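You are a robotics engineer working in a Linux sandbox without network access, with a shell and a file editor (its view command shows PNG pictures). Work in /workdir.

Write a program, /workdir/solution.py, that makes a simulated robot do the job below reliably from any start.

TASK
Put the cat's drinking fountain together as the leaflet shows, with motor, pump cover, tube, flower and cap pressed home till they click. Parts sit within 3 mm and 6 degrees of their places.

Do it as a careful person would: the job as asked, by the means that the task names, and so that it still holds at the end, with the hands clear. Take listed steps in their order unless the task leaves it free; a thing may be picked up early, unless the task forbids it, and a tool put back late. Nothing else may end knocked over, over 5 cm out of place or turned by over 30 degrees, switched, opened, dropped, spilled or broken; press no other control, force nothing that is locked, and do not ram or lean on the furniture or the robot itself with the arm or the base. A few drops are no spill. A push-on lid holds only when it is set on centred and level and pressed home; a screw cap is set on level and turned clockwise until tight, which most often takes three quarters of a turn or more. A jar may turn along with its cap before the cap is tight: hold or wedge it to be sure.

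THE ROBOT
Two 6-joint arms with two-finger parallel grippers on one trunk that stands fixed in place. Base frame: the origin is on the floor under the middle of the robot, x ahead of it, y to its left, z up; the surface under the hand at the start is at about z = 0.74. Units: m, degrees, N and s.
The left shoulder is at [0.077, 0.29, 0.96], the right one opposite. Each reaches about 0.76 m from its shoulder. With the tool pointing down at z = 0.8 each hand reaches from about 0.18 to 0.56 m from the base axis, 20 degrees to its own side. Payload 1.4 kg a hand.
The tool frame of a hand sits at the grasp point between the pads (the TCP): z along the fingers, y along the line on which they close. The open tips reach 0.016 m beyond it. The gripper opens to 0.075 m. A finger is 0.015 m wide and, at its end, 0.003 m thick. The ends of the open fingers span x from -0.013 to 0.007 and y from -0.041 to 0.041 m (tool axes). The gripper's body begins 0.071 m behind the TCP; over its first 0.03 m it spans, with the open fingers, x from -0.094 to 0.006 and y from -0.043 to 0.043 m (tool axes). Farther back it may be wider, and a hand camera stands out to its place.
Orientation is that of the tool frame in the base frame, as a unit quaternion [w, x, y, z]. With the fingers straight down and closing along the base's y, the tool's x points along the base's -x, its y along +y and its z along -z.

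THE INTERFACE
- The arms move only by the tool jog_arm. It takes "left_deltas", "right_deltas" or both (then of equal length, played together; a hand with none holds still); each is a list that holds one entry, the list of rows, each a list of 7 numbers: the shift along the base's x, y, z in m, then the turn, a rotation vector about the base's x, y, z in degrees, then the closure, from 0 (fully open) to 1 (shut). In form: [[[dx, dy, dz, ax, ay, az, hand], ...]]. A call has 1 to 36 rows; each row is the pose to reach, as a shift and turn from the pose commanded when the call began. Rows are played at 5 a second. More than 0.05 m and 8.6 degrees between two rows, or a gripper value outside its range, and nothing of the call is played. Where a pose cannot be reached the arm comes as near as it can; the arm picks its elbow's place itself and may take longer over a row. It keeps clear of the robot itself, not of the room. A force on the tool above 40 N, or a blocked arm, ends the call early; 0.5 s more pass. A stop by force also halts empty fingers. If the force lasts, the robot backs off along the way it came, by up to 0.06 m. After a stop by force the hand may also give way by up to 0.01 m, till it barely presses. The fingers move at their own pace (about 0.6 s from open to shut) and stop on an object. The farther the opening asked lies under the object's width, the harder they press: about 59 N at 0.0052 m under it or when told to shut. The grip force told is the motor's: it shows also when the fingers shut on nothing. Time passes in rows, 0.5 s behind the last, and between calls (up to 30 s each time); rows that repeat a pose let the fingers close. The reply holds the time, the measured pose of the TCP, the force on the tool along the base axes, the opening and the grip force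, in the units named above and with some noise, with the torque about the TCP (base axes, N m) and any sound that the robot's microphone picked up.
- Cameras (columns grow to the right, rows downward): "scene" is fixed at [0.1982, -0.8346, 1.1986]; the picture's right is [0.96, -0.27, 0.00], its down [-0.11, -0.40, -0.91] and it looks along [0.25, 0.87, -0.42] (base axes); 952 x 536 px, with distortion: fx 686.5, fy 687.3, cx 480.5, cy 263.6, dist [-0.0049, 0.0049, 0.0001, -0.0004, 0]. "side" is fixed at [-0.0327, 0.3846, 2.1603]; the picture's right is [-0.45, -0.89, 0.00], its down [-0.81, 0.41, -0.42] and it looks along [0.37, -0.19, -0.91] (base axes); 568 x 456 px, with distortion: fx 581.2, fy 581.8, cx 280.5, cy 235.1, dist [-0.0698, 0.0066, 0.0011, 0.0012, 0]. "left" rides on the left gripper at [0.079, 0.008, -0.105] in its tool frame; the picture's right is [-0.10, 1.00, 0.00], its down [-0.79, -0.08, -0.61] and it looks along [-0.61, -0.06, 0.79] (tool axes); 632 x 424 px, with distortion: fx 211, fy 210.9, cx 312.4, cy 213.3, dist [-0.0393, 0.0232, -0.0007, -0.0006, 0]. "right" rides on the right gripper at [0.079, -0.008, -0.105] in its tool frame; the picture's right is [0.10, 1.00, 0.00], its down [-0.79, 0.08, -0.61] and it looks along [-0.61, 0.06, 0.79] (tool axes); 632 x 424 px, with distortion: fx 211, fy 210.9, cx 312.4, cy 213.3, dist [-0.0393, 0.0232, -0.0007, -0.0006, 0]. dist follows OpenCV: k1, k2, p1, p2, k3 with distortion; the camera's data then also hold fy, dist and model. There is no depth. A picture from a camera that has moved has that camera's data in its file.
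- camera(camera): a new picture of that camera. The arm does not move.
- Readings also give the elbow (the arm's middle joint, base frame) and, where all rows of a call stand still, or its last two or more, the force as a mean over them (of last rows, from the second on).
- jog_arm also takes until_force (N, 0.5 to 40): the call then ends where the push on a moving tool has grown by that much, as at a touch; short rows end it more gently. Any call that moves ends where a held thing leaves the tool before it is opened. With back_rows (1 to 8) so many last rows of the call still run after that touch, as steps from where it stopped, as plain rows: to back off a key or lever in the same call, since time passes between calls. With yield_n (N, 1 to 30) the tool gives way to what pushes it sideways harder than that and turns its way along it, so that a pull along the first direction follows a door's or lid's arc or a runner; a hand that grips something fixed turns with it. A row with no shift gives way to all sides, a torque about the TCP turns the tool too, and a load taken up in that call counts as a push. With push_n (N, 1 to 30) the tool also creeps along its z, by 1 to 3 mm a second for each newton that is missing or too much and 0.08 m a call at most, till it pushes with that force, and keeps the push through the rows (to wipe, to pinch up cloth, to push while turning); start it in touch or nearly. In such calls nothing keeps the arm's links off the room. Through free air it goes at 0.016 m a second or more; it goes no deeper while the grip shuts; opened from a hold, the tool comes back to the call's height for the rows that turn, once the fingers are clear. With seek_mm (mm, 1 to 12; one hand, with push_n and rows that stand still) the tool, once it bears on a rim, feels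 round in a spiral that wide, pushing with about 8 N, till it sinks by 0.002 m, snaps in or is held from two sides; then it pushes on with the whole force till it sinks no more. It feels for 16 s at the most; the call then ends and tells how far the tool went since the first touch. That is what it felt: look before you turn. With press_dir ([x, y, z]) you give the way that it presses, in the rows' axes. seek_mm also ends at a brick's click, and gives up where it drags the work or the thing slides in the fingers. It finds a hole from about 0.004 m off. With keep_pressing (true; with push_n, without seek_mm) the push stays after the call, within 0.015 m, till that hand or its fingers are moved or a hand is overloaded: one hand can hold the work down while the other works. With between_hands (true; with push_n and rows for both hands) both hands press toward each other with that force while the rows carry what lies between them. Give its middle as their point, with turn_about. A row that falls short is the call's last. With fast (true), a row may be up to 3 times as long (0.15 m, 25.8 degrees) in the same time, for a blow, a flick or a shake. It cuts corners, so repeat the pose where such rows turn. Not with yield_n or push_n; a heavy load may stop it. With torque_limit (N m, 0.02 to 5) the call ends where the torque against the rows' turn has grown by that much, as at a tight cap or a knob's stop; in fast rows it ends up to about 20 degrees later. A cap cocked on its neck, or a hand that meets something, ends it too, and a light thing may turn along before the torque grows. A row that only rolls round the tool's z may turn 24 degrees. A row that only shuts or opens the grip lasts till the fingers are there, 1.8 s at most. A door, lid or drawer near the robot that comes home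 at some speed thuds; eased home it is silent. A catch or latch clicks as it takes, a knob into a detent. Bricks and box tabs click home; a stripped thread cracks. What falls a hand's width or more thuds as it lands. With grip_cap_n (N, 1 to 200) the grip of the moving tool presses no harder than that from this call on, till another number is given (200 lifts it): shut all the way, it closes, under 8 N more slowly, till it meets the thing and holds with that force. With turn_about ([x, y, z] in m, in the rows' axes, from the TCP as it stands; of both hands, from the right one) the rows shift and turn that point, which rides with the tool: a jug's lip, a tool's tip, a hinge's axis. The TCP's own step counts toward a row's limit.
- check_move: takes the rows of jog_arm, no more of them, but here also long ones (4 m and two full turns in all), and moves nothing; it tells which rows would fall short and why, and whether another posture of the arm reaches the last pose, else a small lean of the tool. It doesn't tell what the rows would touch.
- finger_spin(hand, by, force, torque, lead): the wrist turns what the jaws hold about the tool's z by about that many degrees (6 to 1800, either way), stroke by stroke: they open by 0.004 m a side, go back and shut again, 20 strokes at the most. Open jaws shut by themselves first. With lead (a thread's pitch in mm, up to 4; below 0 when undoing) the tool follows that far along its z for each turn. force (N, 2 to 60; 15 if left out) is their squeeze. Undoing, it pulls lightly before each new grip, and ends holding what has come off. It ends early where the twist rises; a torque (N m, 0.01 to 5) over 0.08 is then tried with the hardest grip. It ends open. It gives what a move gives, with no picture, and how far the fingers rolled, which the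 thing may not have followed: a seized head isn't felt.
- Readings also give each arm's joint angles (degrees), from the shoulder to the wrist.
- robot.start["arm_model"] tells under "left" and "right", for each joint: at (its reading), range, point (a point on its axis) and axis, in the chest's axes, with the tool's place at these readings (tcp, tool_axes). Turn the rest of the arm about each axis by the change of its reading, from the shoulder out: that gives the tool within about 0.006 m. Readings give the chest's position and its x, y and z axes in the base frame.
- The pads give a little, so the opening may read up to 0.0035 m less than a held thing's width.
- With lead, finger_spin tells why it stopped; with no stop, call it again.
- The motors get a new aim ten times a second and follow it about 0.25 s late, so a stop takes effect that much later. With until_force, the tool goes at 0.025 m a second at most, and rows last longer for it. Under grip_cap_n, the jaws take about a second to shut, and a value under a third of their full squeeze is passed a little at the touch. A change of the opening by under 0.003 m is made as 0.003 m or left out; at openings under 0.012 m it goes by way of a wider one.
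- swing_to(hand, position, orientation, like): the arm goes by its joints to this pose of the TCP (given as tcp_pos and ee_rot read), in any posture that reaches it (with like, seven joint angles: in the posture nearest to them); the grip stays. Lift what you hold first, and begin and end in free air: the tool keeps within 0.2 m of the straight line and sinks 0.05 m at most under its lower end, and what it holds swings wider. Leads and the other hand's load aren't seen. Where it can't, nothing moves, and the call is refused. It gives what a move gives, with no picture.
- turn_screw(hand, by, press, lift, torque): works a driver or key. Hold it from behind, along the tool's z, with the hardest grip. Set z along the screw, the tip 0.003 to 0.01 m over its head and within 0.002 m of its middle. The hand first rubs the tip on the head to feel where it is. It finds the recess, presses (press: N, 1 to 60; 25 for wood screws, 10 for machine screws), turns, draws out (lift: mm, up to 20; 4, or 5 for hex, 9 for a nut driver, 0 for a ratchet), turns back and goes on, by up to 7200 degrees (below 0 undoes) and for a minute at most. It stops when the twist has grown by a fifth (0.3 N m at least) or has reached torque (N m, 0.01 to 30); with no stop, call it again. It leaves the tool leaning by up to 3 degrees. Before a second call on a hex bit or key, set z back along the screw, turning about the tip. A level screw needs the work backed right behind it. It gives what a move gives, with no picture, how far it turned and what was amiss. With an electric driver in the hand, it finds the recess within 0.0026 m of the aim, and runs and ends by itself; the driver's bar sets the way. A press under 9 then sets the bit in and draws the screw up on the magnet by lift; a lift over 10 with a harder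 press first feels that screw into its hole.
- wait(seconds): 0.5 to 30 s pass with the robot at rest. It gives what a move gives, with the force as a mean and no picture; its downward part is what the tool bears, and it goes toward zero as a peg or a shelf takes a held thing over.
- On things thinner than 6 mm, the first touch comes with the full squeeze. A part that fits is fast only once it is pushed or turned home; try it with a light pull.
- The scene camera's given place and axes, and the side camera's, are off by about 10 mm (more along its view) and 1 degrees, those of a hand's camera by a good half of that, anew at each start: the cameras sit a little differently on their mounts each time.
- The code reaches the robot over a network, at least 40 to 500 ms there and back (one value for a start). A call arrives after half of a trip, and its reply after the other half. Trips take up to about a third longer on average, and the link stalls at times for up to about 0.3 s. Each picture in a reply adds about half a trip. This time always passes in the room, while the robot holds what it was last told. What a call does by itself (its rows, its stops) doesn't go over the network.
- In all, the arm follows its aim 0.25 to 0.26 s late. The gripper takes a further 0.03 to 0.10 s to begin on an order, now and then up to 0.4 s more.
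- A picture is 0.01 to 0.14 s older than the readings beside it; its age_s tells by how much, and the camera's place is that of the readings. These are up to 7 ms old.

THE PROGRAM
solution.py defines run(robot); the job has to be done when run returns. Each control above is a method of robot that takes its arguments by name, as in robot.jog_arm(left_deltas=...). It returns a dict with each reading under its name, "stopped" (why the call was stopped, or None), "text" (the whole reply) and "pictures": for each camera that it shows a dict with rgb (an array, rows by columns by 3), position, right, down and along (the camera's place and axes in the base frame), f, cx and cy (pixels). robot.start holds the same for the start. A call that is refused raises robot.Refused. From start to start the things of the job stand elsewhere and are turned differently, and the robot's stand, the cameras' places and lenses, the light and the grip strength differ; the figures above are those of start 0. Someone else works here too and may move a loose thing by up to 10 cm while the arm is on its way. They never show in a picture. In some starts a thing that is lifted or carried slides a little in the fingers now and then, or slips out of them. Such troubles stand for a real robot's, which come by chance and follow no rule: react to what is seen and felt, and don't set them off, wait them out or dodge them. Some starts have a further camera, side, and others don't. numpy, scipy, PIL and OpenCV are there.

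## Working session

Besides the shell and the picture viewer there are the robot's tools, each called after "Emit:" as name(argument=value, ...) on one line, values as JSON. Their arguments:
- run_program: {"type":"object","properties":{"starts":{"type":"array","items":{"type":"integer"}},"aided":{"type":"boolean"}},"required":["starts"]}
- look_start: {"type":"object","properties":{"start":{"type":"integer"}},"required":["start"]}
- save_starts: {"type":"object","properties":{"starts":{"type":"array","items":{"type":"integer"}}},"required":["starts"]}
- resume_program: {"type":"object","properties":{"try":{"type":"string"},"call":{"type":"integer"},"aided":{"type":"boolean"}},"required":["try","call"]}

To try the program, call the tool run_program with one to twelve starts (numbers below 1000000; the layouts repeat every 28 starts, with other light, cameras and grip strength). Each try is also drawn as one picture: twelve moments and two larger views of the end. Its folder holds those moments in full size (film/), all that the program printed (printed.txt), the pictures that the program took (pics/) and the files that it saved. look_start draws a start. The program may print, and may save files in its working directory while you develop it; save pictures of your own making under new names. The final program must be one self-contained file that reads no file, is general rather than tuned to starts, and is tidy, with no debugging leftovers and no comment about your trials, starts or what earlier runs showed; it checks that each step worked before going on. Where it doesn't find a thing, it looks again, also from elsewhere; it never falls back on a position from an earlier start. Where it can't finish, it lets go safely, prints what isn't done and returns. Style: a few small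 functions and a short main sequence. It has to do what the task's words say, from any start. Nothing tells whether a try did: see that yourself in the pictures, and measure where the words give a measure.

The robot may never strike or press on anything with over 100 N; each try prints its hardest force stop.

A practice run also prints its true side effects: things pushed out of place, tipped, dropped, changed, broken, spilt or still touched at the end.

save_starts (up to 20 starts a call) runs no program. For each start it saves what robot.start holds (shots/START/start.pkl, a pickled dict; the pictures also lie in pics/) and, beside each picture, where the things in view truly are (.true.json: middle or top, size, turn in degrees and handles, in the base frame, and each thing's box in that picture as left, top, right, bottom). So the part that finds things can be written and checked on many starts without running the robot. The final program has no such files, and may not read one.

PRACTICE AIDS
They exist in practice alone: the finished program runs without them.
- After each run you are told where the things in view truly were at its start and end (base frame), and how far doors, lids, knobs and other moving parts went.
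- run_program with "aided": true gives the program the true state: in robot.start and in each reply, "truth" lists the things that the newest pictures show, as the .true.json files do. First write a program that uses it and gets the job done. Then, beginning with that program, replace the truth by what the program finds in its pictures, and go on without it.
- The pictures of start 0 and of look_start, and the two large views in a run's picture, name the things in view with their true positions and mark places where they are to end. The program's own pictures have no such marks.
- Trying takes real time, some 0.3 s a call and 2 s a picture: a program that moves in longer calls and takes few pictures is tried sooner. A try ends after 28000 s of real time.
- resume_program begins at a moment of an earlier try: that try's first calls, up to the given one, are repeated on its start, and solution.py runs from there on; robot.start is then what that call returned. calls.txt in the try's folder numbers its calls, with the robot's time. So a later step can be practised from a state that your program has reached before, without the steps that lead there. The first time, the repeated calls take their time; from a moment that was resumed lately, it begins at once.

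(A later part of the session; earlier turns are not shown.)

```bash
cd /workdir/src; cat e_arm.py f_survey.py g_clear.py
```

```text
# ---------------------------------------------------------------- the arms

UPPER_ARM, FOREARM, ELBOW_BEND, WRIST, HAND = 264.0, 252.2, 13.77, 74.0, (44.0, 0.0, 166.3)
JOINT_RANGES = np.array([(-145, 170), (-85, 115), (ELBOW_BEND + 13, 172), (-85, 85), (5, 175), (-115, 115)])
WIDEST = 75.0
PAD, TIP = 11.0, 16.0       # how far beyond the TCP the fingers take a part, and where they end
WRIST_GIVE = 5.7            # degrees for each newton metre
# How far an arm's readings may be off: each joint's (degrees), then the place of its base (mm).
ARM_DOUBT = np.array([.5, .6, 1.5, 2, 1.5, 2.5, 12, 4, 5])


def pose_in(reply, hand):
    pose = shift(*1000 * np.array(reply[hand + '_tcp_pos']))
    pose[:3, :3] = Rotation.from_quat(np.roll(reply[hand + '_ee_rot'], -1)).as_matrix()
    return pose


class Arm:
    """One arm. Its poses are true ones: what the pictures show of its readings' error is allowed for."""

    def __init__(self, robot, hand):
        self.robot, self.hand, self.side = robot, hand, 1 if hand == 'left' else -1
        self.base = np.array([60.0, 300 * self.side, 960])
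        self.reply, self.opening, self.post = robot.start, WIDEST, None
        self.error, self.error_spread = np.zeros(9), np.diag(ARM_DOUBT ** 2)
        self.mount, self.mount_share = None, -1
        self.lag = np.zeros(3)              # how far the tool has fallen behind its commands since it last moved freely
        self.bracing = np.zeros(6)          # how far the joints are told to go on, against a push
        self.clicks = 0                     # how many parts were heard to click home, less those that popped out again
        self.held = self.grip = None        # the thing in its fingers, and that thing's pose in the tool's frame

    def joints(self, poses):
        wrist = apply(poses, -np.array([HAND]))[..., 0, :] - self.base
        swing = angle_of(wrist[..., 1], wrist[..., 0])
        rest = turn('z', -swing) @ poses
        pitch = angle_of(rest[..., 0, 2], rest[..., 2, 2]) % 360
        rest = turn('y', -pitch) @ rest
        out = norm(wrist[..., :2], axis=-1) - 20 - WRIST * np.sin(np.radians(pitch))
        up = wrist[..., 2] - WRIST * np.cos(np.radians(pitch))
        bend = np.arccos(np.clip((out ** 2 + up ** 2 - UPPER_ARM ** 2 - FOREARM ** 2) / (2 * UPPER_ARM * FOREARM), -1, 1))
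        shoulder = angle_of(out, up) - angle_of(FOREARM * np.sin(bend), UPPER_ARM + FOREARM * np.cos(bend))
        elbow = np.degrees(bend) + ELBOW_BEND
        return np.stack([-self.side * swing, shoulder, elbow, pitch - shoulder - elbow,
                         90 - self.side * angle_of(-rest[..., 1, 2], rest[..., 2, 2]),
                         -self.side * angle_of(-rest[..., 0, 1], rest[..., 0, 0])], -1)

    def tool_at(self, joints):
        swing, shoulder, elbow, pitch, sway, roll = np.moveaxis(joints, -1, 0)
        return (shift(*self.base) @ turn('z', -self.side * swing) @ shift(x=20) @ turn('y', shoulder) @ shift(z=UPPER_ARM)
                @ turn('y', elbow - ELBOW_BEND) @ shift(z=FOREARM) @ turn('y', pitch + ELBOW_BEND) @ shift(z=WRIST)
                @ turn('x', self.side * (90 - sway)) @ turn('z', -self.side * roll) @ shift(*HAND))

    def truly(self, reading, error=None):
        return self.pose_for(self.joints(reading), error)

    def pose_for(self, joints, error=None):
        """The tool's true pose at these joint readings."""
        error = self.error if error is None else error
        return shifted(self.tool_at(joints + error[:6]), error[6:])

    def joints_for(self, poses):
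        """The joint readings at which the tool truly has these poses."""
        return self.joints(shifted(poses, -self.error[6:])) - self.error[:6]

    def elbow(self, poses):
        """The least that the elbow may be bent by: when it is nearly straight, the readings go far wrong."""
        read, ideal = self.joints_for(poses)[..., 2], self.joints(poses)[..., 2]
        return np.minimum(read, ideal) - .3 * abs(read - ideal)

    def leeway(self, poses):
        """How many degrees the joints stay from their limits."""
        joints = self.joints_for(poses)
        joints[..., 2] = self.elbow(poses)
        return np.minimum(joints - JOINT_RANGES[:, 0], JOINT_RANGES[:, 1] - joints).min(-1)

    def distance(self, points):
        return norm((points - self.base - self.error[6:])[..., :2], axis=-1)

    def heading(self, point):
        return angle_of(point[1] - self.base[1], point[0] - self.base[0])

    def within_reach(self, poses):
        """The poses, drawn in where they are too far out, and with no joint past its end."""
        inward = unit((self.base - poses[..., :3, 3]) * [1, 1, 0])
        options = np.array([shifted(poses, by * inward) for by in range(0, 120, 3)])
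        first = (self.elbow(options) > JOINT_RANGES[2, 0]).argmax(0)
        return self.pose_for(np.clip(self.joints_for(shifted(poses, 3 * first[..., None] * inward)), *JOINT_RANGES.T))

    def error_effect(self, reading):
        """How each of the nine errors shifts and turns the tool."""
        tool = self.truly(reading)
        return np.transpose([step_between(tool, self.truly(reading, self.error + .01 * way)) / .01 for way in np.eye(9)])

    def doubt(self, reading):
        """How far the tool may be from where it is taken to be, along and about its own axes."""
        effect = np.kron(np.eye(2), reading[:3, :3].T) @ self.error_effect(reading)
        return np.sqrt(np.diag(effect @ self.error_spread @ effect.T)) + np.repeat([1.3, .2], 3)

    def learn(self, reading, seen):
        """Takes in that a picture showed the tool at one pose while it read another."""
        effect = self.error_effect(reading)
        self.error_spread += np.diag([.03] * 3 + [.08] * 3 + [.7] * 3) ** 2
        noise = np.diag([1, 1, 1, .3, .3, .3]) ** 2
        gain = self.error_spread @ effect.T @ inv(effect @ self.error_spread @ effect.T + noise)
        self.error = self.error + gain @ step_between(self.truly(reading), seen)
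        self.error[6:] += step_between(self.truly(reading), seen)[:3]
        self.error_spread -= gain @ effect @ self.error_spread

    @property
    def reading(self):
        return pose_in(self.reply, self.hand)

    @property
    def tool(self):
        return self.truly(self.reading)

    @property
    def width(self):
        return 1000 * self.reply[self.hand + '_width']

    @property
    def push(self):
        """With how many newtons the tool presses down."""
        return self.reply.get(self.hand + '_mean force', self.reply[self.hand + '_ft_force'])[2]

    @property
    def holds(self):
        return self.held is not None and self.width > 3

    def listen(self, reply):
        heard = ' '.join(re.findall('heard:.*', reply['text']))
        self.clicks += len(re.findall('snap|click', heard)) - heard.count('pop')
        return reply

    def view(self):
        picture = self.listen(self.robot.camera(camera=self.hand))['pictures'][self.hand]
        if self.mount_share < .9 and self.opening == WIDEST:
            self.mount, self.mount_share = max((self.mount, self.mount_share), true_mount(picture, self.reading, self.width),
                                               key=lambda entry: entry[1])
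        view = View(picture, self.tool, self.mount)
        view.blank_out(self.tool, self.width)
        view.arm, view.reading = self, self.reading
        return view

    def move(self, poses, pace=30.0, rest=2, **options):
        """Moves through the poses with at most pace mm a row, and rests there."""
        rows = [self.reading]
        for pose in poses:
            start, step = rows[-1], step_between(rows[-1], self.tool_at(self.joints_for(pose)))
            count = int(max(norm(step[:3]) / pace, norm(step[3:]) / 7)) + 1
            rows += [stepped(start, step * k / count) for k in range(1, count + 1)]
        rows += rows[-1:] * rest
        for first in range(0, len(rows) - 1, 36):
            deltas = [[*(step_between(rows[first], row) / [1000, 1000, 1000, 1, 1, 1]).tolist(), 1 - self.opening / WIDEST]
                      for row in rows[first + 1:first + 37]]
            try:
                self.reply = self.listen(self.robot.jog_arm(**{self.hand + '_deltas': [deltas]}, **options))
            except self.robot.Refused as refusal:
                raise Trouble(f'a move of the {self.hand} arm was refused') from refusal
            if self.reply['stopped'] or 'meet the other arm' in self.reply['text']:
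                self.lag, self.bracing = np.zeros(3), np.zeros(6)
                raise Trouble(f'the {self.hand} arm was stopped')
        self.lag = self.lag + (rows[-1] - self.reading)[:3, 3]

    def nudge(self, step, pace=10.0):
        self.move([stepped(self.tool, np.r_[step, 0, 0, 0][:6])], pace)

    def bear(self, down, push):
        """Goes down by a step, with the soft wrist braced against a push: it would give way, and shove sideways."""
        joints, before = self.joints_for(self.tool), self.bracing
        levers = np.degrees(((self.pose_for(joints + np.eye(6)) - self.tool) @ shift(z=TIP))[:, 2, 3]) / 1000
        self.bracing = -WRIST_GIVE * max(push, 0) * levers * [0, 0, 0, 1, 1, 0]
        self.move([raised(self.pose_for(joints + self.bracing - before), -down)], 3)

    def relax(self):
        """Stops pushing sideways."""
        if norm(self.lag[:2]) > 4:
            self.nudge(-self.lag * [1, 1, 0])

    def rise(self, by):
        self.move([self.within_reach(raised(self.tool, by))], 8)

    def off(self, pose):
        """How far the tool is from a pose; height and turns count less."""
        return norm(step_between(self.tool, pose) * [1, 1, .4, .4, .4, .4])

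    def steer(self, pose, within=1.5):
        """Goes to a pose in free air, and makes up for how far the soft joints fall short."""
        for _ in range(5):
            if self.off(pose) < within:
                return
            self.nudge(step_between(self.tool, pose) * [1, 1, 1, .8, .8, .8])
            if self.push > 14 or norm(self.lag[:2]) > 8:
                self.relax()
                raise Blocked(f'the {self.hand} hand met something')
        if self.off(pose) > within + 3:
            raise Trouble(f'the {self.hand} hand does not get there')

    def set_fingers(self, opening, **options):
        self.opening = float(np.clip(opening, 0, WIDEST))
        self.move([], rest=6, **options)

# ---------------------------------------------------------------- surveying the table

def spot_of(sighting, error):
    """Where a sighted thing's middle lies in the plane, if the arm's readings have this error."""
    thing, view = sighting.thing, sighting.view
    tool = view.arm.truly(view.reading, error)
    eye, middle = apply(tool @ inv(view.tool), np.array([view.eye, thing.middle]))
    height = Thing(thing.kind, resting(thing.kind, thing.tilt)).middle[2]
    return (eye + (middle - eye) * (height - eye[2]) / (middle[2] - eye[2]))[:2]


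def agree(one, other, within):
    axis = 2 if one.lying else 0
    turned_alike = one.pose[:3, axis] @ other.pose[:3, axis] > .9 or not (one.lying or one.kind is BASIN)
    return one.kind is other.kind and one.tilt == other.tilt and turned_alike and norm(one.middle - other.middle) < within


def choose(found, wanted, within=14, taken=(), least=.1):
    """The wanted kinds' most likely things, each as its best sightings from the different views."""
    groups = []
    for seed in found:
        alike = sorted((other for other in found if agree(seed.thing, other.thing, within)), key=lambda other: other.quality)
        groups.append(sorted({other.view: other for other in alike}.values(), key=lambda other: -other.quality))
    wanted, taken, chosen = list(wanted), list(taken), []
    for group in sorted(groups, key=lambda group: -sum(sighting.quality ** 2 for sighting in group)):
        thing = group[0].thing
        free = all(norm((thing.middle - other.middle)[:2]) > .9 * (thing.kind.radius + other.kind.radius) for other in taken)
        if thing.kind in wanted and free and sum(sighting.quality ** 2 for sighting in group) > least:
            wanted.remove(thing.kind)
            taken.append(thing)
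            chosen.append(group)
    return chosen


def calibrate(arms, views):
    """Finds the arms' errors roughly, as those that put each part in one place from all views."""
    marks = (SLEEVE, FLOAT, CARTRIDGE, CAP, FLOWER, MOTOR, COVER, HOLDER, DISH)
    found = [sighting for view in views for sighting in sightings(view, [(kind, 0) for kind in marks])]
    groups = choose([sighting for sighting in found if sighting.quality > .3], marks, within=70)

    def misfit(values):
        errors = dict(zip(arms, values.reshape(2, 9) * ARM_DOUBT))
        spots = [np.array([spot_of(sighting, errors[sighting.view.arm]) for sighting in group]) for group in groups]
        drift = [step_between(view.reading, view.arm.truly(view.reading, errors[view.arm]))[:3] for view in views]
        return np.concatenate([(spot - spot.mean(0)).ravel() / 2.5 for spot in spots] + [values, np.ravel(drift) / 12])

    values = least_squares(misfit, np.zeros(18), loss='soft_l1', max_nfev=12).x
    for arm, error in zip(arms, values.reshape(2, 9) * ARM_DOUBT):
        arm.error, arm.error_spread = error, np.diag(ARM_DOUBT / 3) ** 2


def at_rest(thing, spot):
    """The pose in which a thing comes to rest on the table at this spot."""
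    axis = thing.pose[:3, 2 if thing.lying else 0]
    return shift(*spot) @ turn('z', angle_of(axis[1], axis[0])) @ resting(thing.kind, thing.tilt)


def settled(sighting):
    return at_rest(sighting.thing, spot_of(sighting, sighting.view.arm.error))


# ---------------------------------------------------------------- keeping clear

FINE = CELL / 2
BENCH = 172, 430, 892      # how far forward, sideways and up the robot keeps its hands off its own stand
FINGER_BACK = np.r_[FINGER_INNER, [(-60, 2, -34), (-80, 2, -46), (-96, 2, -54)]]


def along_line(corners, spacing):
    corners = np.array(corners, float)
    return np.concatenate([np.linspace(a, b, int(norm(b - a) / spacing) + 1, endpoint=False)
                           for a, b in zip(corners, corners[1:])] + [corners[-1:]])


def lattice(xs, ys, zs):
    return np.stack(np.meshgrid(xs, ys, zs), -1).reshape(-1, 3)


@cache
def hand_points(opening):
    """Points all over the gripper, its camera and the camera's line of sight (tool axes)."""
    finger = np.concatenate([along_line(line, 9) for line in (FINGER_OUTER, FINGER_BACK, FINGER_BACK + [0, 4, 0],
                                                              [(6, 0, 10), (6, 0, -66)])])
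    palm = lattice(np.linspace(-94, 6, 7), np.linspace(-46, 46, 6), [-66])
    wrist = np.r_[lattice([-78, -10], [-30, 30], [-110, -160, -200, -240]), lattice([-140, -110], [-35, 0, 35], [-135, -195])]
    camera = unit(lattice([-1, 0, 1], [-1, 0, 1], [0, 1])) * [22, 30, 22] + [88, 0, -120]
    lines = [along_line([(-10, 0, -113), (70, 0, -113)], 12), along_line([(16, 0, -35), (79, 0, -105)], 9)]
    return np.concatenate(both_fingers(finger, opening) + [palm, wrist, camera] + lines)


@cache
def skin_points(kind, spacing):
    """Points all over a part's outside."""
    pieces = []
    for solid in kind.solids:
        across, up = (np.linspace(low, high, int((high - low) / spacing) + 2)
                      for low, high in ((-solid.outer, solid.outer), (solid.low, solid.high)))
        points = lattice(across, across, up)
        out = spread(solid._replace(x=0, y=0), points)
        points[:, :2] *= (np.clip(out, solid.inner, solid.outer) / (out + 1e-9))[:, None]
        skin = (out > solid.outer - spacing) | (out >= solid.inner - spacing) & np.isin(points[:, 2], up[[0, -1]])
        pieces.append(points[skin] + [solid.x, solid.y, 0])
    return np.concatenate(pieces)


def cells_of(points):
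    index = np.floor((points[..., :2] - GRID[0, 0, :2]) / FINE + 1).astype(int)
    return np.clip(index[..., 0], 0, 2 * len(GRID) - 1), np.clip(index[..., 1], 0, 2 * len(GRID[0]) - 1)


def disc(radius):
    return cv2.getStructuringElement(cv2.MORPH_ELLIPSE, (2 * round(radius / FINE) + 1,) * 2)


def height_map(things):
    heights = np.zeros((2 * len(GRID), 2 * len(GRID[0])), np.float32)
    for thing in things:
        points = apply(thing.pose, skin_points(thing.kind, 1.4))
        np.maximum.at(heights, cells_of(points), np.float32(points[:, 2] - TABLE))
    return heights


def table_map(views, things):
    """Where the table is: the bare wood that the views show, and the things that stand on it."""
    wood = np.max([bare_wood(view, shades(view)) for view in views], 0)
    wood = np.kron(cv2.blur(wood, (3, 3)), np.ones((2, 2))) > .6
    table = cv2.morphologyEx(np.uint8(wood | (cv2.dilate(height_map(things), disc(8)) > 0)), cv2.MORPH_CLOSE, disc(22))
    patches, _ = ndimage.label(ndimage.binary_fill_holes(cv2.morphologyEx(table, cv2.MORPH_OPEN, disc(14))))
    return patches == np.bincount(patches[patches > 0], minlength=2).argmax()


def room_map(table):
    """The heights of what may stand round the table: all behind and beside it is taken for a wall."""
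    before = np.cumsum(table[::-1], 0)[::-1] > 0
    return np.float32(np.clip(8 * (FINE * ndimage.distance_transform_edt(~before) - 6), 0, 600))


def over_bench(points, margin):
    """How far points have to rise to be clear of the robot's stand."""
    near = (points[..., 0] < BENCH[0] + margin) & (abs(points[..., 1]) < BENCH[1] + margin)
    return near * (BENCH[2] + margin - points[..., 2])


class Ground:
    """The heights over the table of what a hand has to keep clear of."""

    def __init__(self, things, room):
        heights, self.room, self.near_room = height_map(things), room, cv2.dilate(room, disc(30))
        self.grown = cache(lambda margin: cv2.dilate(heights, disc(margin)))

    def crowding(self, points):
        """A cost for each set of points: the higher, the nearer they come to something."""
        cells, above = cells_of(points), points[..., 2] - TABLE
        limits = ((self.grown(2), 1, 25), (self.grown(6), 2, 1), (self.grown(12), 3, .3), (self.room, -9, 2))
        cost = sum(weight * np.sqrt((heights[cells] + spare > above).sum(-1)) for heights, spare, weight in limits)
        return np.where(over_bench(points, 0).max(-1) > 0, np.inf, cost)

    def closeness(self, points):
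        """A cost for each set of points that comes within a finger's width of something."""
        return 7 * np.sqrt((self.grown(16)[cells_of(points)] + TABLE > points[..., 2]).sum(-1))

    def intrusion(self, points):
        """How deep each set of points comes into what may stand round the table, or near it."""
        return (self.near_room[cells_of(points)] + TABLE - points[..., 2]).max(-1).clip(0)

    def lift(self, points):
        """How far each set of points has to rise to pass well over everything."""
        needed = np.maximum(self.grown(24)[cells_of(points)] + 20, 55)
        return np.maximum(needed + TABLE - points[..., 2], over_bench(points, 5)).max(-1).clip(0)
```

```bash
cd /workdir/src; cat h_world.py i_plan.py
```

```text
# ---------------------------------------------------------------- what is known of the workplace

def overall(matches):
    count = sum(match.count for match in matches.values())
    return Match(count, sum(match.count * match.share for match in matches.values()) / max(count, 1))


class Workplace:
    """The arms, the table and the parts on it, kept up to date with each picture."""

    def __init__(self, robot):
        self.arms = [Arm(robot, 'left'), Arm(robot, 'right')]
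        self.fountain = []          # the basin, then the parts that sit in it
        self.loose = []
        self.lost = []              # things that are not where they were
        self.seen = []              # the things that the last picture showed where they are taken to be
        self.site = np.zeros(3)     # where the basin was last found to stand well
        self.full_presses = 0       # how often the newest part that clicks was pressed with the full force
        self.table = height_map([]) > 0
        self.room = height_map([])

    @property
    def things(self):
        return self.fountain + self.loose

    @property
    def basin(self):
        return self.fountain[0]

    @property
    def clicks_due(self):
        return sum(thing.kind.clicks for thing in self.fountain) - sum(arm.clicks for arm in self.arms)

    def other(self, arm):
        return self.arms[arm is self.arms[0]]

    def nearest(self, point):
        return min(self.arms, key=lambda arm: arm.distance(point))

    def ground(self, without=None):
        return Ground([thing for thing in self.things if thing is not without], self.room)

    def look(self, arm, pushed=False):
        view = arm.view()
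        if arm.held:
            if arm.width < arm.held.kind.width - 6:
                raise Trouble(f'the {arm.held.kind.name} has slipped')
            self.match_held(view, pushed)
        if arm.held and self.other(arm).post == 'watching':
            view = self.watch(arm, view)
        else:
            self.match(view)
        if arm.held:
            arm.held.pose = arm.tool @ arm.grip
        return view

    def match_held(self, view, pushed):
        """Finds how the held part lies in the fingers. A push may swivel it there; its distance hardly shows."""
        arm, thing = view.arm, view.arm.held
        frame, closing = view.tool @ shift(z=PAD), view.tool[:3, 1]
        axis = unit(np.cross(np.cross(closing, (view.tool @ arm.grip)[:3, 2]), closing))
        frame[:3, :3] = np.c_[np.cross(closing, axis), closing, axis]

        def fitted(swivel, doubt=(.5, 1.4, .7, 2, 2)):
            thing.pose = frame @ turn('y', swivel) @ inv(frame) @ view.tool @ arm.grip
            body = Body([thing], frame, (1 if thing.kind.square else .04, *doubt))
            return fit(view, [body], self.things)[thing].share, thing.pose

        share, pose = fitted(0)
        others = [fitted(swivel) for swivel in (-5, 5) if pushed or share < .55]
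        others += [fitted(0, (.5, 4, 1, 8, 4))] if share < .55 else []
        thing.pose = max([(max(share + (.08 if pushed else .2), .6), pose)] + others, key=lambda entry: entry[0])[1]
        arm.grip = inv(view.tool) @ thing.pose

    def watch(self, arm, own_view):
        """Finds a held part from the other hand, for it hides the fountain from its own."""
        thing, view, lift = arm.held, self.other(arm).view(), 4
        view.blank_out(arm.tool, arm.width)
        self.match(view)
        if thing.kind is DISH and thing.pose[2, 3] < TABLE + DISH.home + 14:
            # How far the tube stands out of the dish's collar tells the dish's height.
            tube = Thing(TUBE, shift(*thing.pose[:2, 3], TABLE + TUBE.home))
            if fit(own_view, [on_table(tube, .7, 4, 0, 0)], [tube, thing])[tube].share > .5:
                thing.pose, lift = raised(thing.pose, TABLE + TUBE.home - tube.pose[2, 3]), .1
        if fit(view, [on_table(thing, 4, lift, 1, 1.5)], self.things)[thing].share > .45 or lift < 1:
            arm.learn(arm.reading, thing.pose @ inv(arm.grip))
        return view

    def match(self, view):
        """Finds where the tool is among the things, and looks for those that are not in their places."""
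        held = [arm.held for arm in self.arms]
        groups = [self.fountain] + [[thing] for thing in self.loose if thing not in held and norm(thing.middle - view.eye) < 450]
        tool, poses, doubt = view.tool, [thing.pose for thing in self.things], view.arm.doubt(view.reading)
        doubt *= view.arm.post != 'watching'
        groups, missed, self.seen = [group for group in groups if group], [], []
        while groups:
            matches = fit(view, [on_table(group[0], 2.5, spin=1.5)._replace(things=group) for group in groups], self.things, doubt)
            matches = [overall({thing: matches[thing] for thing in group}) for group in groups]
            poor = [count > 0 and share < .45 for count, share in matches]
            if not any(poor):
                self.seen = [thing for group, match in zip(groups, matches) if match.count >= 12 for thing in group]
                view.arm.learn(view.reading, view.tool)
                break
            missed += [group for group, match, bad in zip(groups, matches, poor) if bad and match.count >= 20]
            groups = [group for group, bad in zip(groups, poor) if not bad]
            view.tool = tool
            for thing, pose in zip(self.things, poses):
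                thing.pose = pose
        for group in missed:
            if self.follow(view, group):
                self.seen += group
            else:
                group[0].misses += 1
                if group[0].misses > 3:
                    self.lose(group[0])
        for thing in self.seen:
            thing.misses = 0

    def follow(self, view, group):
        """Looks for a thing that may have been moved: a large one by its outline, a small one by its colour."""
        thing, poses = group[0], [member.pose for member in group]
        if thing.kind.square:
            for doubt in (10, 44):
                match = overall(fit(view, [on_table(thing, doubt, spin=3)._replace(things=group)], self.things))
                if match.count > 150 and match.share > .6:
                    return True
                for member, pose in zip(group, poses):
                    member.pose = pose
            return False
        found = [sighting for sighting in sightings(view, [(thing.kind, thing.tilt)])
                 if sighting.quality > .45 and norm(sighting.thing.middle - thing.middle) < 130]
        for best, *_ in choose(found, [thing.kind], taken=[other for other in self.things if other is not thing]):
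            thing.pose = settled(best)
        return thing.pose is not poses[0]

    def lose(self, thing):
        """Takes it that a thing is not where it was."""
        thing.misses = 4
        self.loose = [other for other in self.loose if other is not thing]
        self.lost = [other for other in self.lost if other is not thing] + [thing]

    def missing(self):
        kinds = [BASIN] + STEPS
        for thing in self.things:
            kinds.remove(thing.kind)
        return kinds

    def complete(self):
        return not self.missing() and self.basin.misses < 4

    def take_in(self, found, least=.1):
        """Adds the missing things that the sightings show."""
        for best, *_ in choose(found, self.missing(), taken=self.things, least=least):
            (self.fountain if best.thing.kind is BASIN else self.loose).append(Thing(best.thing.kind, settled(best)))


# ---------------------------------------------------------------- planning

HOP = 3.0       # the cost of setting a part down on the way and gripping it anew
TAKE, LEAVE = 16, 10    # how much wider than a part the fingers open to take it, and to leave it in its seat


def grasp_at(height, lean):
    """The tool's pose in a part's frame when it has this lean and its fingertips are at this height."""
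    tip = 5 * np.cos(np.radians(lean)) + 6 * abs(np.sin(np.radians(lean)))
    return shift(z=height + tip) @ pointing(0, lean) @ shift(z=-PAD)


def grasps_for(thing):
    """The tool's poses in a part's frame from which it can be taken. One that is upside down is taken from its foot."""
    kind = thing.kind
    leans = range(-120, 121, 5) if thing.lying else range(0 if kind.square else -50, 51, 5)
    if thing.upturned:
        return np.array([shift(z=kind.height) @ turn('x', 180) @ grasp_at(kind.under, lean) for lean in leans])
    return np.array([turn('z', spin) @ grasp_at(kind.grip, lean)
                     for lean in leans for spin in range(0, 90 if kind.square else 1, 15)])


def opening_for(kind, grasp):
    """How wide the fingers open round a part on the table. From its foot's side they pass its widest place."""
    return TAKE + (2 * kind.radius if grasp[2, 2] > .5 else kind.width)


def spins_for(kind):
    """The turns about its axis that leave a part as it is."""
    return turn('z', np.arange(0, 360, 90 if kind.square else 15))


def strain(arm, tools, ground, opening, rise, seat=False, most=25):
    """How awkward the tool's poses are to come down to from rise mm higher; endless where they cannot be had."""
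    cost = np.full(len(tools), np.inf)
    leeway = np.minimum(arm.leeway(tools), arm.leeway(raised(tools, rise)))
    fine = leeway > 0
    tools, hand = tools[fine], np.float32(hand_points(min(opening, WIDEST)))
    lean, wrist = angle_of(-tools[:, 2, 0], -tools[:, 2, 2]), arm.joints_for(tools)[:, 4:] - [90, 0]
    points, steep = apply(np.float32(tools), hand), (abs(lean - 10) > 32) & (not seat)
    cost[fine] = (ground.crowding(points) + steep * ground.closeness(points[:, hand[:, 2] < -45])
                  + ((lean - 8) / (14 if seat else 45)) ** 2 + ((wrist / [60, 140]) ** 2).sum(1)
                  + 2 * np.maximum(1 - leeway[fine] / 25, 0) ** 2)
    return np.where(cost < most, cost, np.inf)


def strain_at(arm, kind, places, grasps, ground, seat=False, most=25):
    """The same for each place, each grasp of a part there and each spin, if the fingers point down and close level."""
    holds = spins_for(kind) @ grasps[:, None]
    upward = np.einsum('pi,gsij->jpgs', places[:, 2, :3], holds[..., :3, 1:3])
    slant = np.where(places[:, 2, 2] > .6, .15, .55)[:, None, None]
    place, grasp, spin = fine = np.nonzero((abs(upward[0]) < slant) & (upward[1] < -.55))
    opening, rise = (LEAVE, max(kind.mouth + 12, 85) - kind.home) if seat else (TAKE, 20)
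    cost = np.full(upward.shape[1:], np.inf)
    tools = raised(places[place] @ holds[grasp, spin], kind.drop * seat)
    cost[fine] = strain(arm, tools, ground, kind.width + opening, rise, seat, most)
    return cost


def free_places(work, thing, ground, tilts, barred=False):
    """Poses in which a part can rest on the table with one of these tilts, clear of the edge and of all else."""
    kind = thing.kind
    free = (cv2.erode(np.uint8(work.table), disc(16)) > 0) & (ground.grown(12) == 0) & ~np.asarray(barred)
    spots = GRID[::7, ::7].reshape(-1, 3) * [1, 1, 0]
    spots = spots[free[cells_of(spots)] & (np.min([arm.distance(spots) for arm in work.arms], 0) < 580)]
    skin, found = skin_points(kind, 10), []
    for tilt in sorted(tilts):
        lying = 0 < tilt < 180
        for heading in range(0, 360, 30) if lying else range(0, 90 if kind.square else 1, 15):
            places = shifted(np.tile(turn('z', heading) @ resting(kind, tilt), (len(spots), 1, 1)), spots)
            places = places[free[cells_of(apply(places, skin))].all(-1)]
            places = places[np.argsort(norm(places[:, :3, 3] - (work.basin.middle + thing.middle) / 2, axis=1))]
            found.append(places[:120:4] if lying else places[:100 if kind.square else 200])
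    return np.concatenate(found)


def free_seats(work, kind):
    """The seats for a part that are still empty, in the basin's frame."""
    seats = [shift(x, y, kind.home) for x, y in kind.seats]
    taken = [(inv(work.basin.pose) @ thing.pose)[:3, 3] for thing in work.fountain if thing.kind is kind]
    return np.array([seat for seat in seats if all(norm(seat[:3, 3] - spot) > 10 for spot in taken)])


Move = namedtuple('Move', 'arm grasp place is_seat')


def next_move(work, thing, barred=None):
    """The first move on the easiest way for a part to its seat, or else out of a barred area.

    The way may lead over places on the table where the part is gripped anew or by the other hand.
    A part that is upside down is first laid on its side. As a hand low over the table can turn
    by a right angle at most, a squat part may be let go a little askew, to settle by itself.
    """
    kind, ground, grasps = thing.kind, work.ground(thing), grasps_for(thing)
    tilts, to_seat = {thing.tilt, 0, 12 * (thing.lying and kind not in (TUBE, ROTOR))}, barred is None and not thing.upturned

    def costs(places, seat=False):
        return np.stack([strain_at(arm, kind, places, grasps, ground, seat) for arm in work.arms], 1)

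    here, tools = costs(thing.pose[None])[0], thing.pose @ spins_for(kind) @ grasps[:, None]
    for arm, tool in thing.failed:
        here[work.arms.index(arm)] += 4 * (np.einsum('gsij,ij->gs', tools[..., :3, :3], tool[:3, :3]) > 2.8)
    if to_seat:
        goals = free_seats(work, kind)
        at_goals = costs(work.basin.pose @ goals, True).min(-1)
    else:
        sideways = (75, 82) if kind is FLOWER else (90, 102)
        goals = free_places(work, thing, ground, sideways) if barred is None else free_places(work, thing, ground, tilts, barred)
        at_goals = costs(goals).min(-1)
        at_goals += at_goals.min((1, 2), keepdims=True, initial=np.inf)
    onward = direct = at_goals.min(0, initial=np.inf)
    if (here.min(-1) + direct).min() >= here.min() + direct.min() + HOP:
        stops = free_places(work, thing, ground, {thing.tilt} if thing.upturned else tilts)
        at_stops = costs(stops).min(-1)
        for _ in range(2):
            via = at_stops + (at_stops + onward).min((1, 2), keepdims=True, initial=np.inf) + HOP
            onward = np.minimum(direct, via.min(0, initial=np.inf))
    total = here + onward[..., None]
    if np.isinf(total.min()):
        return None
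    hand, grasp, spin = np.unravel_index(total.argmin(), total.shape)
    arrives = direct[hand, grasp] <= onward[hand, grasp]
    place = goals[at_goals[:, hand, grasp].argmin()] if arrives else stops[via[:, hand, grasp].argmin()]
    return Move(work.arms[hand], spins_for(kind)[spin] @ grasps[grasp], place, arrives and to_seat)


def spun_to_suit(work, arm, places, seat=False):
    """Which of the places suits the part as it lies in the fingers, and turned how."""
    kind = arm.held.kind
    cost = strain_at(arm, kind, places, inv(arm.grip)[None], work.ground(arm.held), seat, 120)[:, 0]
    if np.isinf(cost.min(initial=np.inf)):
        raise Trouble(f'the {kind.name} lies badly in the fingers')
    place, spin = np.unravel_index(cost.argmin(), cost.shape)
    return places[place] @ spins_for(kind)[spin]


def swept(thing, by, margin):
    """The part of the table that a thing passes over when it is shifted, with a margin."""
    points = apply(thing.pose, skin_points(thing.kind, 10))
    area = outline_mask(height_map([]).shape, [np.c_[cells_of(np.r_[points, points + by])[::-1]]])
    return cv2.dilate(area, disc(margin)) > 0


def in_the_way(work, area):
    return [thing for thing in work.loose if area[cells_of(apply(thing.pose, skin_points(thing.kind, 10)))].any()]


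def hindrance(work, basin):
    """How awkward a fountain in this place makes it to take the farthest parts, and to get at the seats by its wall."""
    ground = Ground([basin] + [Thing(kind, raised(basin.pose, kind.home)) for kind in (SLEEVE, TUBE)], work.room)
    far = [thing for thing in work.loose if work.nearest(thing.middle).distance(thing.middle) > 530 and not thing.lying]
    seated = [Thing(kind, basin.pose @ shift(*kind.seats[0], kind.home)) for kind in (CARTRIDGE, FLOAT)]
    return sum(min(60 if thing in seated else 15,
                   *(strain_at(arm, thing.kind, thing.pose[None], grasps_for(thing), ground, thing in seated).min()
                     for arm in work.arms)) for thing in far + seated)


def basin_shift(work):
    """The shift of the basin that brings it well within reach and disturbs the fewest parts."""
    def effort(by):
        left, right = (arm.distance(work.basin.middle + by) for arm in work.arms)
        reach = (.12 * max(min(left, right) - 510, 0) + np.interp(left, (510, 545, 590), (0, 1.5, 7))
                 + np.interp(right, (530, 570, 610), (0, 1.5, 6)))
        if not by.any():
            return reach
        if not work.table[cells_of(apply(shifted(work.basin.pose, by), lattice([-88, 88], [-88, 88], [0])))].all():
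            return np.inf
        aside = in_the_way(work, swept(work.basin, by, 14))
        return reach + 1.5 + norm(by) / 70 + sum(1 + 5 * thing.kind.square for thing in aside)

    shifts = lattice(np.arange(-150, 1, 10.0), np.arange(-120, 121, 20.0), [0])
    best, least = np.zeros(3), np.inf
    for cost, by in sorted(((effort(by), by) for by in shifts), key=lambda option: option[0]):
        if cost < least and (cost := cost + hindrance(work, Thing(BASIN, shifted(work.basin.pose, by)))) < least:
            best, least = by, cost
    return best


def wall_grasp(work, by):
    """The arm and the grasp of the basin's wall with which it is best shifted."""
    grasps = np.array([turn('z', wall) @ shift(along, side * 77.6) @ grasp_at(BASIN.grip, lean) for wall in range(0, 360, 90)
                       for side in (-1, 1) for along in range(-45, 46, 15) for lean in range(0, 41, 5)])
    tools, ground = work.basin.pose @ grasps, work.ground(work.basin)
    cost = np.array([strain(arm, tools, ground, 30, 35) + strain(arm, shifted(tools, by), ground, 30, 35) for arm in work.arms])
    if np.isinf(cost.min()):
        raise Trouble('the basin is out of reach')
    hand, grasp = np.unravel_index(cost.argmin(), cost.shape)
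    return work.arms[hand], grasps[grasp]


def dragging_grasp(work, arm, thing):
    """The pose of the shut fingers, in a far part's frame, from which they come down on its top or behind its rim."""
    top = apply(thing.pose, skin_points(thing.kind, 10))[:, 2].max()
    spot = shift(*thing.middle[:2], top + 6) @ turn('z', arm.heading(thing.middle))
    if thing.kind.square:
        spot = spot @ shift(-58 / abs((inv(thing.pose) @ spot)[:2, 0]).max())
    tools = np.array([spot @ pointing(0, lean) @ turn('z', roll) @ shift(z=-TIP) for lean in range(20, 66, 5) for roll in (-90, 90)])
    cost = strain(arm, tools, work.ground(thing), 0, 20)
    if np.isinf(cost.min()):
        work.lose(thing)
        raise Trouble(f'the {thing.kind.name} is out of reach')
    return inv(thing.pose) @ tools[cost.argmin()]


def pressing_grasp(work, thing):
    """The arm, the tool's pose in a seated part's frame and the opening with which fingertips best press on it."""
    ground = work.ground(thing)
    for height, opening in thing.kind.faces:
        grasps = np.concatenate([spins_for(thing.kind) @ grasp_at(height + 2, lean) for lean in range(0, 46, 5)])
        cost = np.array([sum(strain(arm, thing.pose @ grasps, ground, opening + wider, 30, True) for wider in (0, 8))
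                         for arm in work.arms])
        if np.isfinite(cost.min()):
            hand, grasp = np.unravel_index(cost.argmin(), cost.shape)
            return work.arms[hand], raised(grasps[grasp], 4), opening
    raise Trouble(f'the {thing.kind.name} is out of reach')
```

```bash
cd /workdir/src; cat j_act.py k_main.py
```

```text
# ---------------------------------------------------------------- moving about

# Poses from which a hand looks at the table: bearing outward, distance from the arm's base, height, lean.
PARKING = (25, 270, 970, 0)
FIRST_TOUR = [PARKING, (-5, 310, 950, 5), (-35, 340, 950, 5), (-30, 490, 970, 22), (-3, 490, 970, 22), (22, 470, 970, 22)]
SECOND_TOUR = [(10, 520, 930, 25), (-15, 520, 930, 25), (-40, 500, 950, 22), (-22, 400, 940, 10), (10, 400, 920, 10),
               (15, 230, 930, -5), (-40, 250, 930, -5)]


def lookout(arm, bearing, distance, height, lean):
    return shift(*arm.base[:2]) @ turn('z', arm.side * bearing) @ shift(distance, 0, height) @ pointing(0, lean)


def lookouts_on(work, point):
    """Three lookouts, for the nearer arm, round a point."""
    arm = work.nearest(point)
    lean = np.clip((arm.distance(point) - 400) / 8, 0, 25)
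    distance = np.clip(arm.distance(point) - 5 * lean, 260, 520)
    return [(arm, (np.clip(arm.side * arm.heading(point) + aside, -45, 30), distance, 940, lean)) for aside in (0, 12, -12)]


def way_to(arm, goal, ground, points, inward):
    """Poses that lead over everything to above the goal. The arm swings as it is at the nearer end, or drawn in by a share."""
    ends = arm.within_reach(np.array([arm.tool, goal]))
    joints = arm.joints_for(ends)
    posture = (1 - inward) * joints[arm.distance(ends[:, :3, 3]).argmin()] + inward * arm.joints_for(lookout(arm, *PARKING))
    corners = [joints[0], *(np.r_[end[0], posture[1:4], end[4:]] for end in joints), joints[1]]
    way = arm.pose_for(along_line(np.array(corners) * [2, 1.5, 1, 1, 1, 1], 7) / [2, 1.5, 1, 1, 1, 1])
    for _ in range(2):
        heights = way[:, 2, 3] + ground.lift(apply(way, points))
        way[:, 2, 3] = np.minimum(np.maximum.accumulate(heights), np.maximum.accumulate(heights[::-1])[::-1])
        way = arm.within_reach(way)
    return way


def travel(work, arm, goal, post=None):
    """Goes to above the goal, by the way that keeps best off what stands round the table."""
    ground, points = work.ground(arm.held), np.r_[hand_points(WIDEST), hand_points(0)]
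    if arm.held:
        points = np.r_[points, apply(arm.grip, skin_points(arm.held.kind, 10))]
    ways = [way_to(arm, goal, ground, points, inward) for inward in (0, .15, .3, .5)]
    way = min(ways, key=lambda way: ground.intrusion(apply(way, points)).max())
    arm.post = None
    arm.move([way[0], way[0], *way])
    arm.post, arm.lag = post, np.zeros(3)


def park(work, arm):
    if arm.post != 'parked':
        travel(work, arm, lookout(arm, *PARKING), 'parked')


def go(work, arm, goal):
    """Goes to above the goal, with the other arm out of the way."""
    if work.other(arm).post == 'watching':
        park(work, arm)
    park(work, work.other(arm))
    travel(work, arm, goal)


def come_to_watch(work, arm, busy):
    """Brings a free hand to where it sees the fountain from above and aside, clear of the other hand's poses there."""
    middle, others = work.basin.middle, apply(busy, hand_points(WIDEST)).reshape(-1, 3)
    posts = [shift(*middle[:2]) @ turn('z', arm.heading(middle)) @ shift(-back, aside * arm.side, 985) @ pointing(0, 15)
             for back, aside in sorted(product(range(60, 221, 20), (165, 185, 205)), key=sum)]
    arm.opening = WIDEST
    go(work, arm, max(posts, key=lambda post: min(cdist(apply(post, hand_points(WIDEST)), others).min(), 60)))
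    arm.move([], rest=4)
    for _ in range(2):
        work.look(arm)
    if norm(work.basin.middle - middle) > 15:
        raise Moved('the basin has been moved')
    arm.post = 'watching'


def tour(work, lookouts):
    """Yields a view from each lookout, with the fingers wide open."""
    for arm, spot in lookouts:
        go(work, arm, lookout(arm, *spot))
        if arm.opening < WIDEST:
            arm.set_fingers(WIDEST)
        yield arm.view()


def sought(work, anyhow=False):
    return [(kind, tilt) for kind in dict.fromkeys(work.missing()) for tilt in (kind.tilts if anyhow else kind.tilts[:1])]


def survey(work):
    """Finds the table and the parts on it."""
    views = list(tour(work, product(work.arms, FIRST_TOUR)))
    for view in views:
        view.mount = view.arm.mount
    calibrate(work.arms, views)
    for view in views:
        view.tool = view.arm.truly(view.reading)
    work.take_in([sighting for view in views for sighting in sightings(view, sought(work))])
    for view in views:
        view.tool = view.arm.truly(view.reading)
        work.match(view)
    work.table = table_map(views, work.things)
    work.room = room_map(work.table)


def search(work):
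    """Looks for the things that are missing: where they were last, then all over the table."""
    near = [spot for thing in work.lost for spot in lookouts_on(work, thing.middle)]
    found, views = [], tour(work, near + list(product(work.arms, SECOND_TOUR + FIRST_TOUR)))
    while not work.complete() and (view := next(views, None)):
        work.match(view)
        found += sightings(view, sought(work, anyhow=True))
        work.take_in(found, least=.3)
    work.take_in(found)
    work.lost = []


# ---------------------------------------------------------------- taking and leaving parts

# Where a part is tried on its seat, one after the other: along the camera's line of sight and across it.
TRIALS = ((0, 0), (-1.8, 0), (1.8, 0), (0, 1.5), (0, -1.5), (-3.8, 0), (3.8, 0), (0, 0))


def home_in(work, arm, goal, within, looks):
    """Steers and looks by turns, till a picture shows the tool at its goal: the joints have play."""
    for _ in range(looks):
        arm.steer(arm.within_reach(goal()), .7 * within)
        work.look(arm)
        if arm.off(arm.within_reach(goal())) < within:
            break


def expect(work, thing):
    if thing not in work.seen:
        work.lose(work.basin if thing in work.fountain else thing)
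        raise Trouble(f'the {thing.kind.name} is not where it was')


def close_in(work, arm, thing, grasp, opening):
    """Brings the open fingers round a thing, looking on the way down."""
    places, planned = {other: other.middle for other in work.things}, thing.pose

    def over(gap):
        if any(other not in work.things or norm(other.middle - place) > 15 for other, place in places.items()):
            raise Moved('something has been moved')
        if norm(step_between(planned, thing.pose)[3:]) > 20:
            raise Moved(f'the {thing.kind.name} lies turned another way')
        return raised(thing.pose @ grasp, gap)

    go(work, arm, over(30))
    arm.set_fingers(opening)
    work.look(arm)
    home_in(work, arm, lambda: over(25), 2.5, 4)
    expect(work, thing)
    home_in(work, arm, lambda: over(0), 1.6, 3)


def pick(work, arm, thing, grasp):
    kind, opening = thing.kind, opening_for(thing.kind, grasp)
    close_in(work, arm, thing, grasp, opening)
    grip = inv(arm.tool) @ thing.pose
    arm.set_fingers(0, grip_cap_n=60 if kind.clicks or kind is CARTRIDGE else 45 if kind.square else 25)
    if not kind.width - 5.5 < arm.width < opening - TAKE + 2.5:
        arm.set_fingers(opening)
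        raise Trouble(f'the fingers did not close on the {kind.name}')
    arm.held, arm.grip = thing, shifted(grip, [0, -apply(grip, np.array([0, 0, kind.grip + 7]))[1], 0])
    arm.rise(20)
    work.look(arm)


def foot_height(arm):
    """How high over the table the held part's foot is, or else the fingertips."""
    return (arm.tool @ (arm.grip if arm.held else shift(z=TIP)))[2, 3] - TABLE


def sink(arm, level, force):
    """Lowers the held part towards a level over the table, till it bears on something. The arm gives under a push."""
    free = min(arm.push, 2)
    for _ in range(30):
        push = max(arm.push - free, 0)
        gap = foot_height(arm) + push / 5 - level
        if gap < -2.5 or push > (force if gap < 4 else max(force, 9)):
            break
        arm.bear(np.clip(gap / 2, 2.5, 7 if push < 3 else 3.5), push if push > 4 and arm.held else 0)


def unload(arm):
    """Takes the push off the hand."""
    for _ in range(4):
        if arm.push < 8:
            break
        arm.bear(-arm.push / 2.2, .3 * arm.push)
    if arm.push > 4 or arm.bracing.any():
        arm.bear(-max(arm.push, 0) / 1.8, 0)
    arm.relax()


def press(work, arm, more=0):
    """Pushes straight down till the fountain's parts have clicked, and so many more. It gives up where it slides off."""
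    lowest = foot_height(arm) - 12
    for _ in range(36):
        if work.clicks_due + more <= 0 or arm.push > 33 or foot_height(arm) + arm.push / 5 < lowest:
            break
        arm.bear(2.5, arm.push * (arm.push > 4))
    work.full_presses += arm.push > 33
    unload(arm)


def release(work, arm, opening):
    """Lets go of the part and draws the fingers up off it."""
    arm.set_fingers(opening)
    kind, arm.held = arm.held.kind, None
    arm.rise(kind.height - kind.grip + 12)


def put_down(work, arm, places):
    """Stands the held part on the best of the places on the table."""
    thing, place = arm.held, spun_to_suit(work, arm, places)
    go(work, arm, raised(place, 25) @ inv(arm.grip))
    work.look(arm)
    for gap in (25, 6):
        home_in(work, arm, lambda: raised(place, gap) @ inv(arm.grip), 2.5, 2)
    sink(arm, place[2, 3] - TABLE, 3)
    thing.pose = shifted(place, (arm.tool @ arm.grip - place)[:3, 3])
    thing.pose = at_rest(thing, thing.middle[:2])
    unload(arm)
    release(work, arm, opening_for(thing.kind, arm.grip))
    work.look(arm)


def let_go(work, arm):
    """Sets down whatever the hand still holds, however that lies in the fingers; it is then to be found anew."""
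    thing = arm.held
    arm.move([], rest=5)
    thing.pose = arm.tool @ arm.grip
    if arm.holds:
        lowest = apply(thing.pose, skin_points(thing.kind, 10))[:, 2].min()
        upright = shift(*thing.middle[:2], lowest) @ turn('z', angle_of(thing.pose[1, 0], thing.pose[0, 0]))
        arm.grip, thing.pose = inv(arm.tool) @ upright, upright
        thing.pose = spun_to_suit(work, arm, free_places(work, thing, work.ground(thing), [0]))
        go(work, arm, raised(thing.pose, 30) @ inv(arm.grip))
        goal = raised(thing.pose, 20) @ inv(arm.grip)
        work.match(arm.view())
        arm.steer(arm.within_reach(goal), 3)
        sink(arm, -5, 4)
        unload(arm)
    work.lose(thing)
    release(work, arm, arm.width + TAKE)


def drag(work, arm, thing, way):
    """Bears on a part with the shut fingers and draws it nearer."""
    close_in(work, arm, thing, dragging_grasp(work, arm, thing), 0)
    start, level = arm.tool, 3 if thing.kind.square else foot_height(arm) - 10
    for _ in range(4):
        sink(arm, level, 7)
        arm.nudge(25 * way, 6)
    thing.pose = shifted(thing.pose, (arm.tool - start)[:3, 3] * [.7, .7, 0])
    arm.nudge(-arm.lag)
    arm.rise(70)
    work.look(arm)


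def ease_toward(arm, goal):
    """Moves a wide part only a little toward its goal, and the dish toward its high side: it may lever the tube out."""
    offset = (goal - arm.tool)[:3, 3] * [1, 1, 0]
    tilt = arm.held.pose[:3, 2] * [1, 1, 0] * (arm.held.kind is DISH)
    arm.steer(shifted(goal, 1.3 * unit(offset - 160 * tilt) - offset), .8)


def gap_left(thing, seat, eye):
    """How far a part is over its seat (a pose), with what its tilt adds on the high side.

    A picture hardly shows a round part's distance, so its height also counts as it would be on the seat's axis.
    """
    offset, sight = (thing.pose - seat)[:3, 3], eye - thing.middle
    if thing.kind.square:
        return offset[2] + thing.kind.radius * max(norm(thing.pose[2, :2]) - .014, 0)
    behind = max(-offset[:2] @ sight[:2], 0) * sight[2] / (sight[:2] @ sight[:2])
    return offset[2] + min(behind, 3) + min(thing.kind.radius, 20) * max(norm(thing.pose[2, :2]) - .035, 0)


def enter(work, arm, seat):
    """Lowers the held part into its seat (a pose in the basin's frame), trying a little aside where it catches."""
    kind = arm.held.kind
    depth = kind.mouth - kind.home

    def over(height):
        return work.basin.pose @ raised(seat, height) @ inv(arm.grip)

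    if kind.square:
        come_to_watch(work, work.other(arm), np.array([over(height) for height in (0, depth / 2, depth + 15)]))
    else:
        park(work, work.other(arm))
    travel(work, arm, over(depth + 15))
    sight = unit((work.look(arm).eye - arm.held.middle) * [1, 1, 0])
    home_in(work, arm, lambda: over(max(depth + 12, 82 - kind.home)), 2, 3)
    expect(work, work.basin)
    gap = depth + 1
    for trial, aside in enumerate(np.dot(TRIALS, [sight, np.cross([0, 0, 1], sight)])):
        with suppress(Blocked):
            if kind.square and gap < depth - 20:
                ease_toward(arm, over(gap + 3))
            else:
                home_in(work, arm, lambda: shifted(over(gap + 3), aside * (kind.square or gap > depth - 4)), .8, 8)
        sink(arm, kind.home + kind.drop - 3 * kind.square, 13 if kind is CARTRIDGE else 6)
        unload(arm)
        eye = work.look(arm, pushed=True).eye
        gap = gap_left(arm.held, work.basin.pose @ seat, eye)
        if gap - kind.drop < min(depth - 2, kind.proud + .25 * trial):
            return
        # Steered while it sticks on the tube, a part would lever the pump cover out.
        clear_by = max(depth + 1 - gap, 0) * (kind in (FLOWER, CAP))
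        arm.rise(clear_by + 4)
        gap += clear_by
    raise Trouble(f'the {kind.name} does not go into its seat')


def check_seat(work, arm):
    """Takes the newest part for loose again, unless it has clicked home or a picture shows it in its seat."""
    thing, view = work.fountain[-1], work.look(arm)
    seated = Thing(thing.kind, thing.pose)
    match = fit(view, [on_table(thing, 2, 2, 3, 1)], work.things)[thing]
    aside = norm(np.cross(thing.middle - seated.middle, unit(thing.middle - view.eye)))
    astray = match.count > 30 and (match.share < .35 or aside > 2.2 or thing.pose[2, 2] < np.cos(np.radians(5.5)))
    if astray and (work.clicks_due > 0 or not thing.kind.clicks):
        work.loose.append(work.fountain.pop())
    else:
        thing.pose = seated.pose


def insert(work, arm, seat):
    """Puts the held part in its seat and lets go. Those on the basin's floor are pressed home in the grip."""
    thing, kind = arm.held, arm.held.kind
    seat = inv(work.basin.pose) @ spun_to_suit(work, arm, work.basin.pose @ seat[None], True)
    enter(work, arm, seat)
    work.full_presses *= not kind.clicks
    if kind in (MOTOR, COVER):
        press(work, arm, 1)
    elif kind is CARTRIDGE:
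        sink(arm, 2, 26)
        for twist in (5, -10, 5):
            arm.nudge([0, 0, 0, 0, 0, twist])
        unload(arm)
    release(work, arm, kind.width + LEAVE)
    thing.pose = work.basin.pose @ seat
    work.loose.remove(thing)
    work.fountain.append(thing)
    check_seat(work, arm)


def press_on(work, thing):
    """Presses a seated part home with the fingertips: pressed in the grip, a tall one may lever a lower one out."""
    arm, grasp, opening = pressing_grasp(work, thing)
    close_in(work, arm, thing, grasp, opening + 8)
    arm.set_fingers(opening)
    press(work, arm)
    arm.rise(8)
    arm.set_fingers(opening + 8)
    arm.rise(thing.pose[2, 3] - TABLE + thing.kind.height + 20 - foot_height(arm))
    check_seat(work, arm)


# ---------------------------------------------------------------- the job

def carry(work, thing, barred=None):
    """Makes the next move with a part on its way to its seat, or out of a barred area."""
    move = next_move(work, thing, barred)
    if move is None:
        if barred is not None:
            raise Trouble(f'the {thing.kind.name} is in the way')
        return fetch(work, thing)
    try:
        pick(work, move.arm, thing, move.grasp)
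    except Moved:
        raise
    except Trouble:
        thing.failed += ((move.arm, thing.pose @ move.grasp),)
        raise
    if move.is_seat:
        insert(work, move.arm, move.place)
    else:
        put_down(work, move.arm, move.place[None])


def clear(work, thing, by, margin):
    """Carries the other parts out of the way along which a thing is to be shifted."""
    for _ in range(12):
        if others := [other for other in in_the_way(work, swept(thing, by, margin)) if other is not thing]:
            carry(work, others[0], swept(thing, by, margin + 14))


def fetch(work, thing):
    """Makes room in front of a part that cannot be taken, and drags it nearer if it still cannot."""
    arm = work.nearest(thing.middle)
    way = unit((arm.base - thing.middle) * [1, 1, 0])
    clear(work, thing, (110 if thing.kind.square else 230) * way, max(14, 60 - thing.kind.radius))
    if next_move(work, thing) is None:
        drag(work, arm, thing, way)


def slide_basin(work, by):
    arm, grasp = wall_grasp(work, by)
    close_in(work, arm, work.basin, grasp, 30)
    arm.set_fingers(0, grip_cap_n=40)
    start = arm.tool
    for _ in range(2):
        arm.nudge((by - (arm.tool - start)[:3, 3]) * [1, 1, 0], 8)
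    arm.nudge(-.6 * arm.lag * [1, 1, 0])
    for thing in work.fountain:
        thing.pose = shifted(thing.pose, (arm.tool - start)[:3, 3] * [1, 1, 0])
    arm.set_fingers(24)
    arm.rise(35)
    work.look(arm)
    expect(work, work.basin)


def set_basin(work):
    """Slides the basin to where the hands reach well into it, moving parts aside first."""
    by = basin_shift(work)
    if by.any():
        clear(work, work.basin, by, 14)
        slide_basin(work, by)
    work.site = work.basin.middle


def advance(work, step):
    """Does the next thing that is needed for a step of the leaflet."""
    kind = STEPS[step]
    if not work.table.any():
        survey(work)
    search(work)
    things = [thing for thing in work.loose if thing.kind is kind]
    if BASIN in work.missing():
        raise Trouble('the basin is nowhere to be seen')
    if norm(work.basin.middle - work.site) > 30 and step <= STEPS.index(HOLDER):
        set_basin(work)
    elif len(work.fountain) > step + 1:
        press_on(work, [thing for thing in work.fountain if thing.kind.clicks][-1])
    elif things:
        carry(work, things[0])
    else:
        raise Trouble(f'the {kind.name} is nowhere to be seen')


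def free_hands(work):
    for arm in work.arms:
        if arm.held:
            let_go(work, arm)


def fit_part(work, step):
    """Tries till a step's part sits in the fountain and all has clicked, or goes no deeper. Tells whether it does."""
    for _ in range(14):
        try:
            free_hands(work)
            advance(work, step)
        except Trouble as trouble:
            print('Trying again:', trouble)
        if len(work.fountain) > step + 1 and (work.clicks_due <= 0 or work.full_presses >= 3):
            return True
    return False


def run(robot):
    work, done = Workplace(robot), 0
    while done < len(STEPS) and fit_part(work, done):
        done += 1
    with suppress(Trouble):
        free_hands(work)
        for arm in work.arms:
            park(work, arm)
    if STEPS[done:]:
        print('Not fitted:', ', '.join(kind.name for kind in STEPS[done:]))
    elif work.clicks_due > 0:
        print('All parts are fitted and pressed, but one click was not heard.')
    else:
        print('The fountain is put together.')
```

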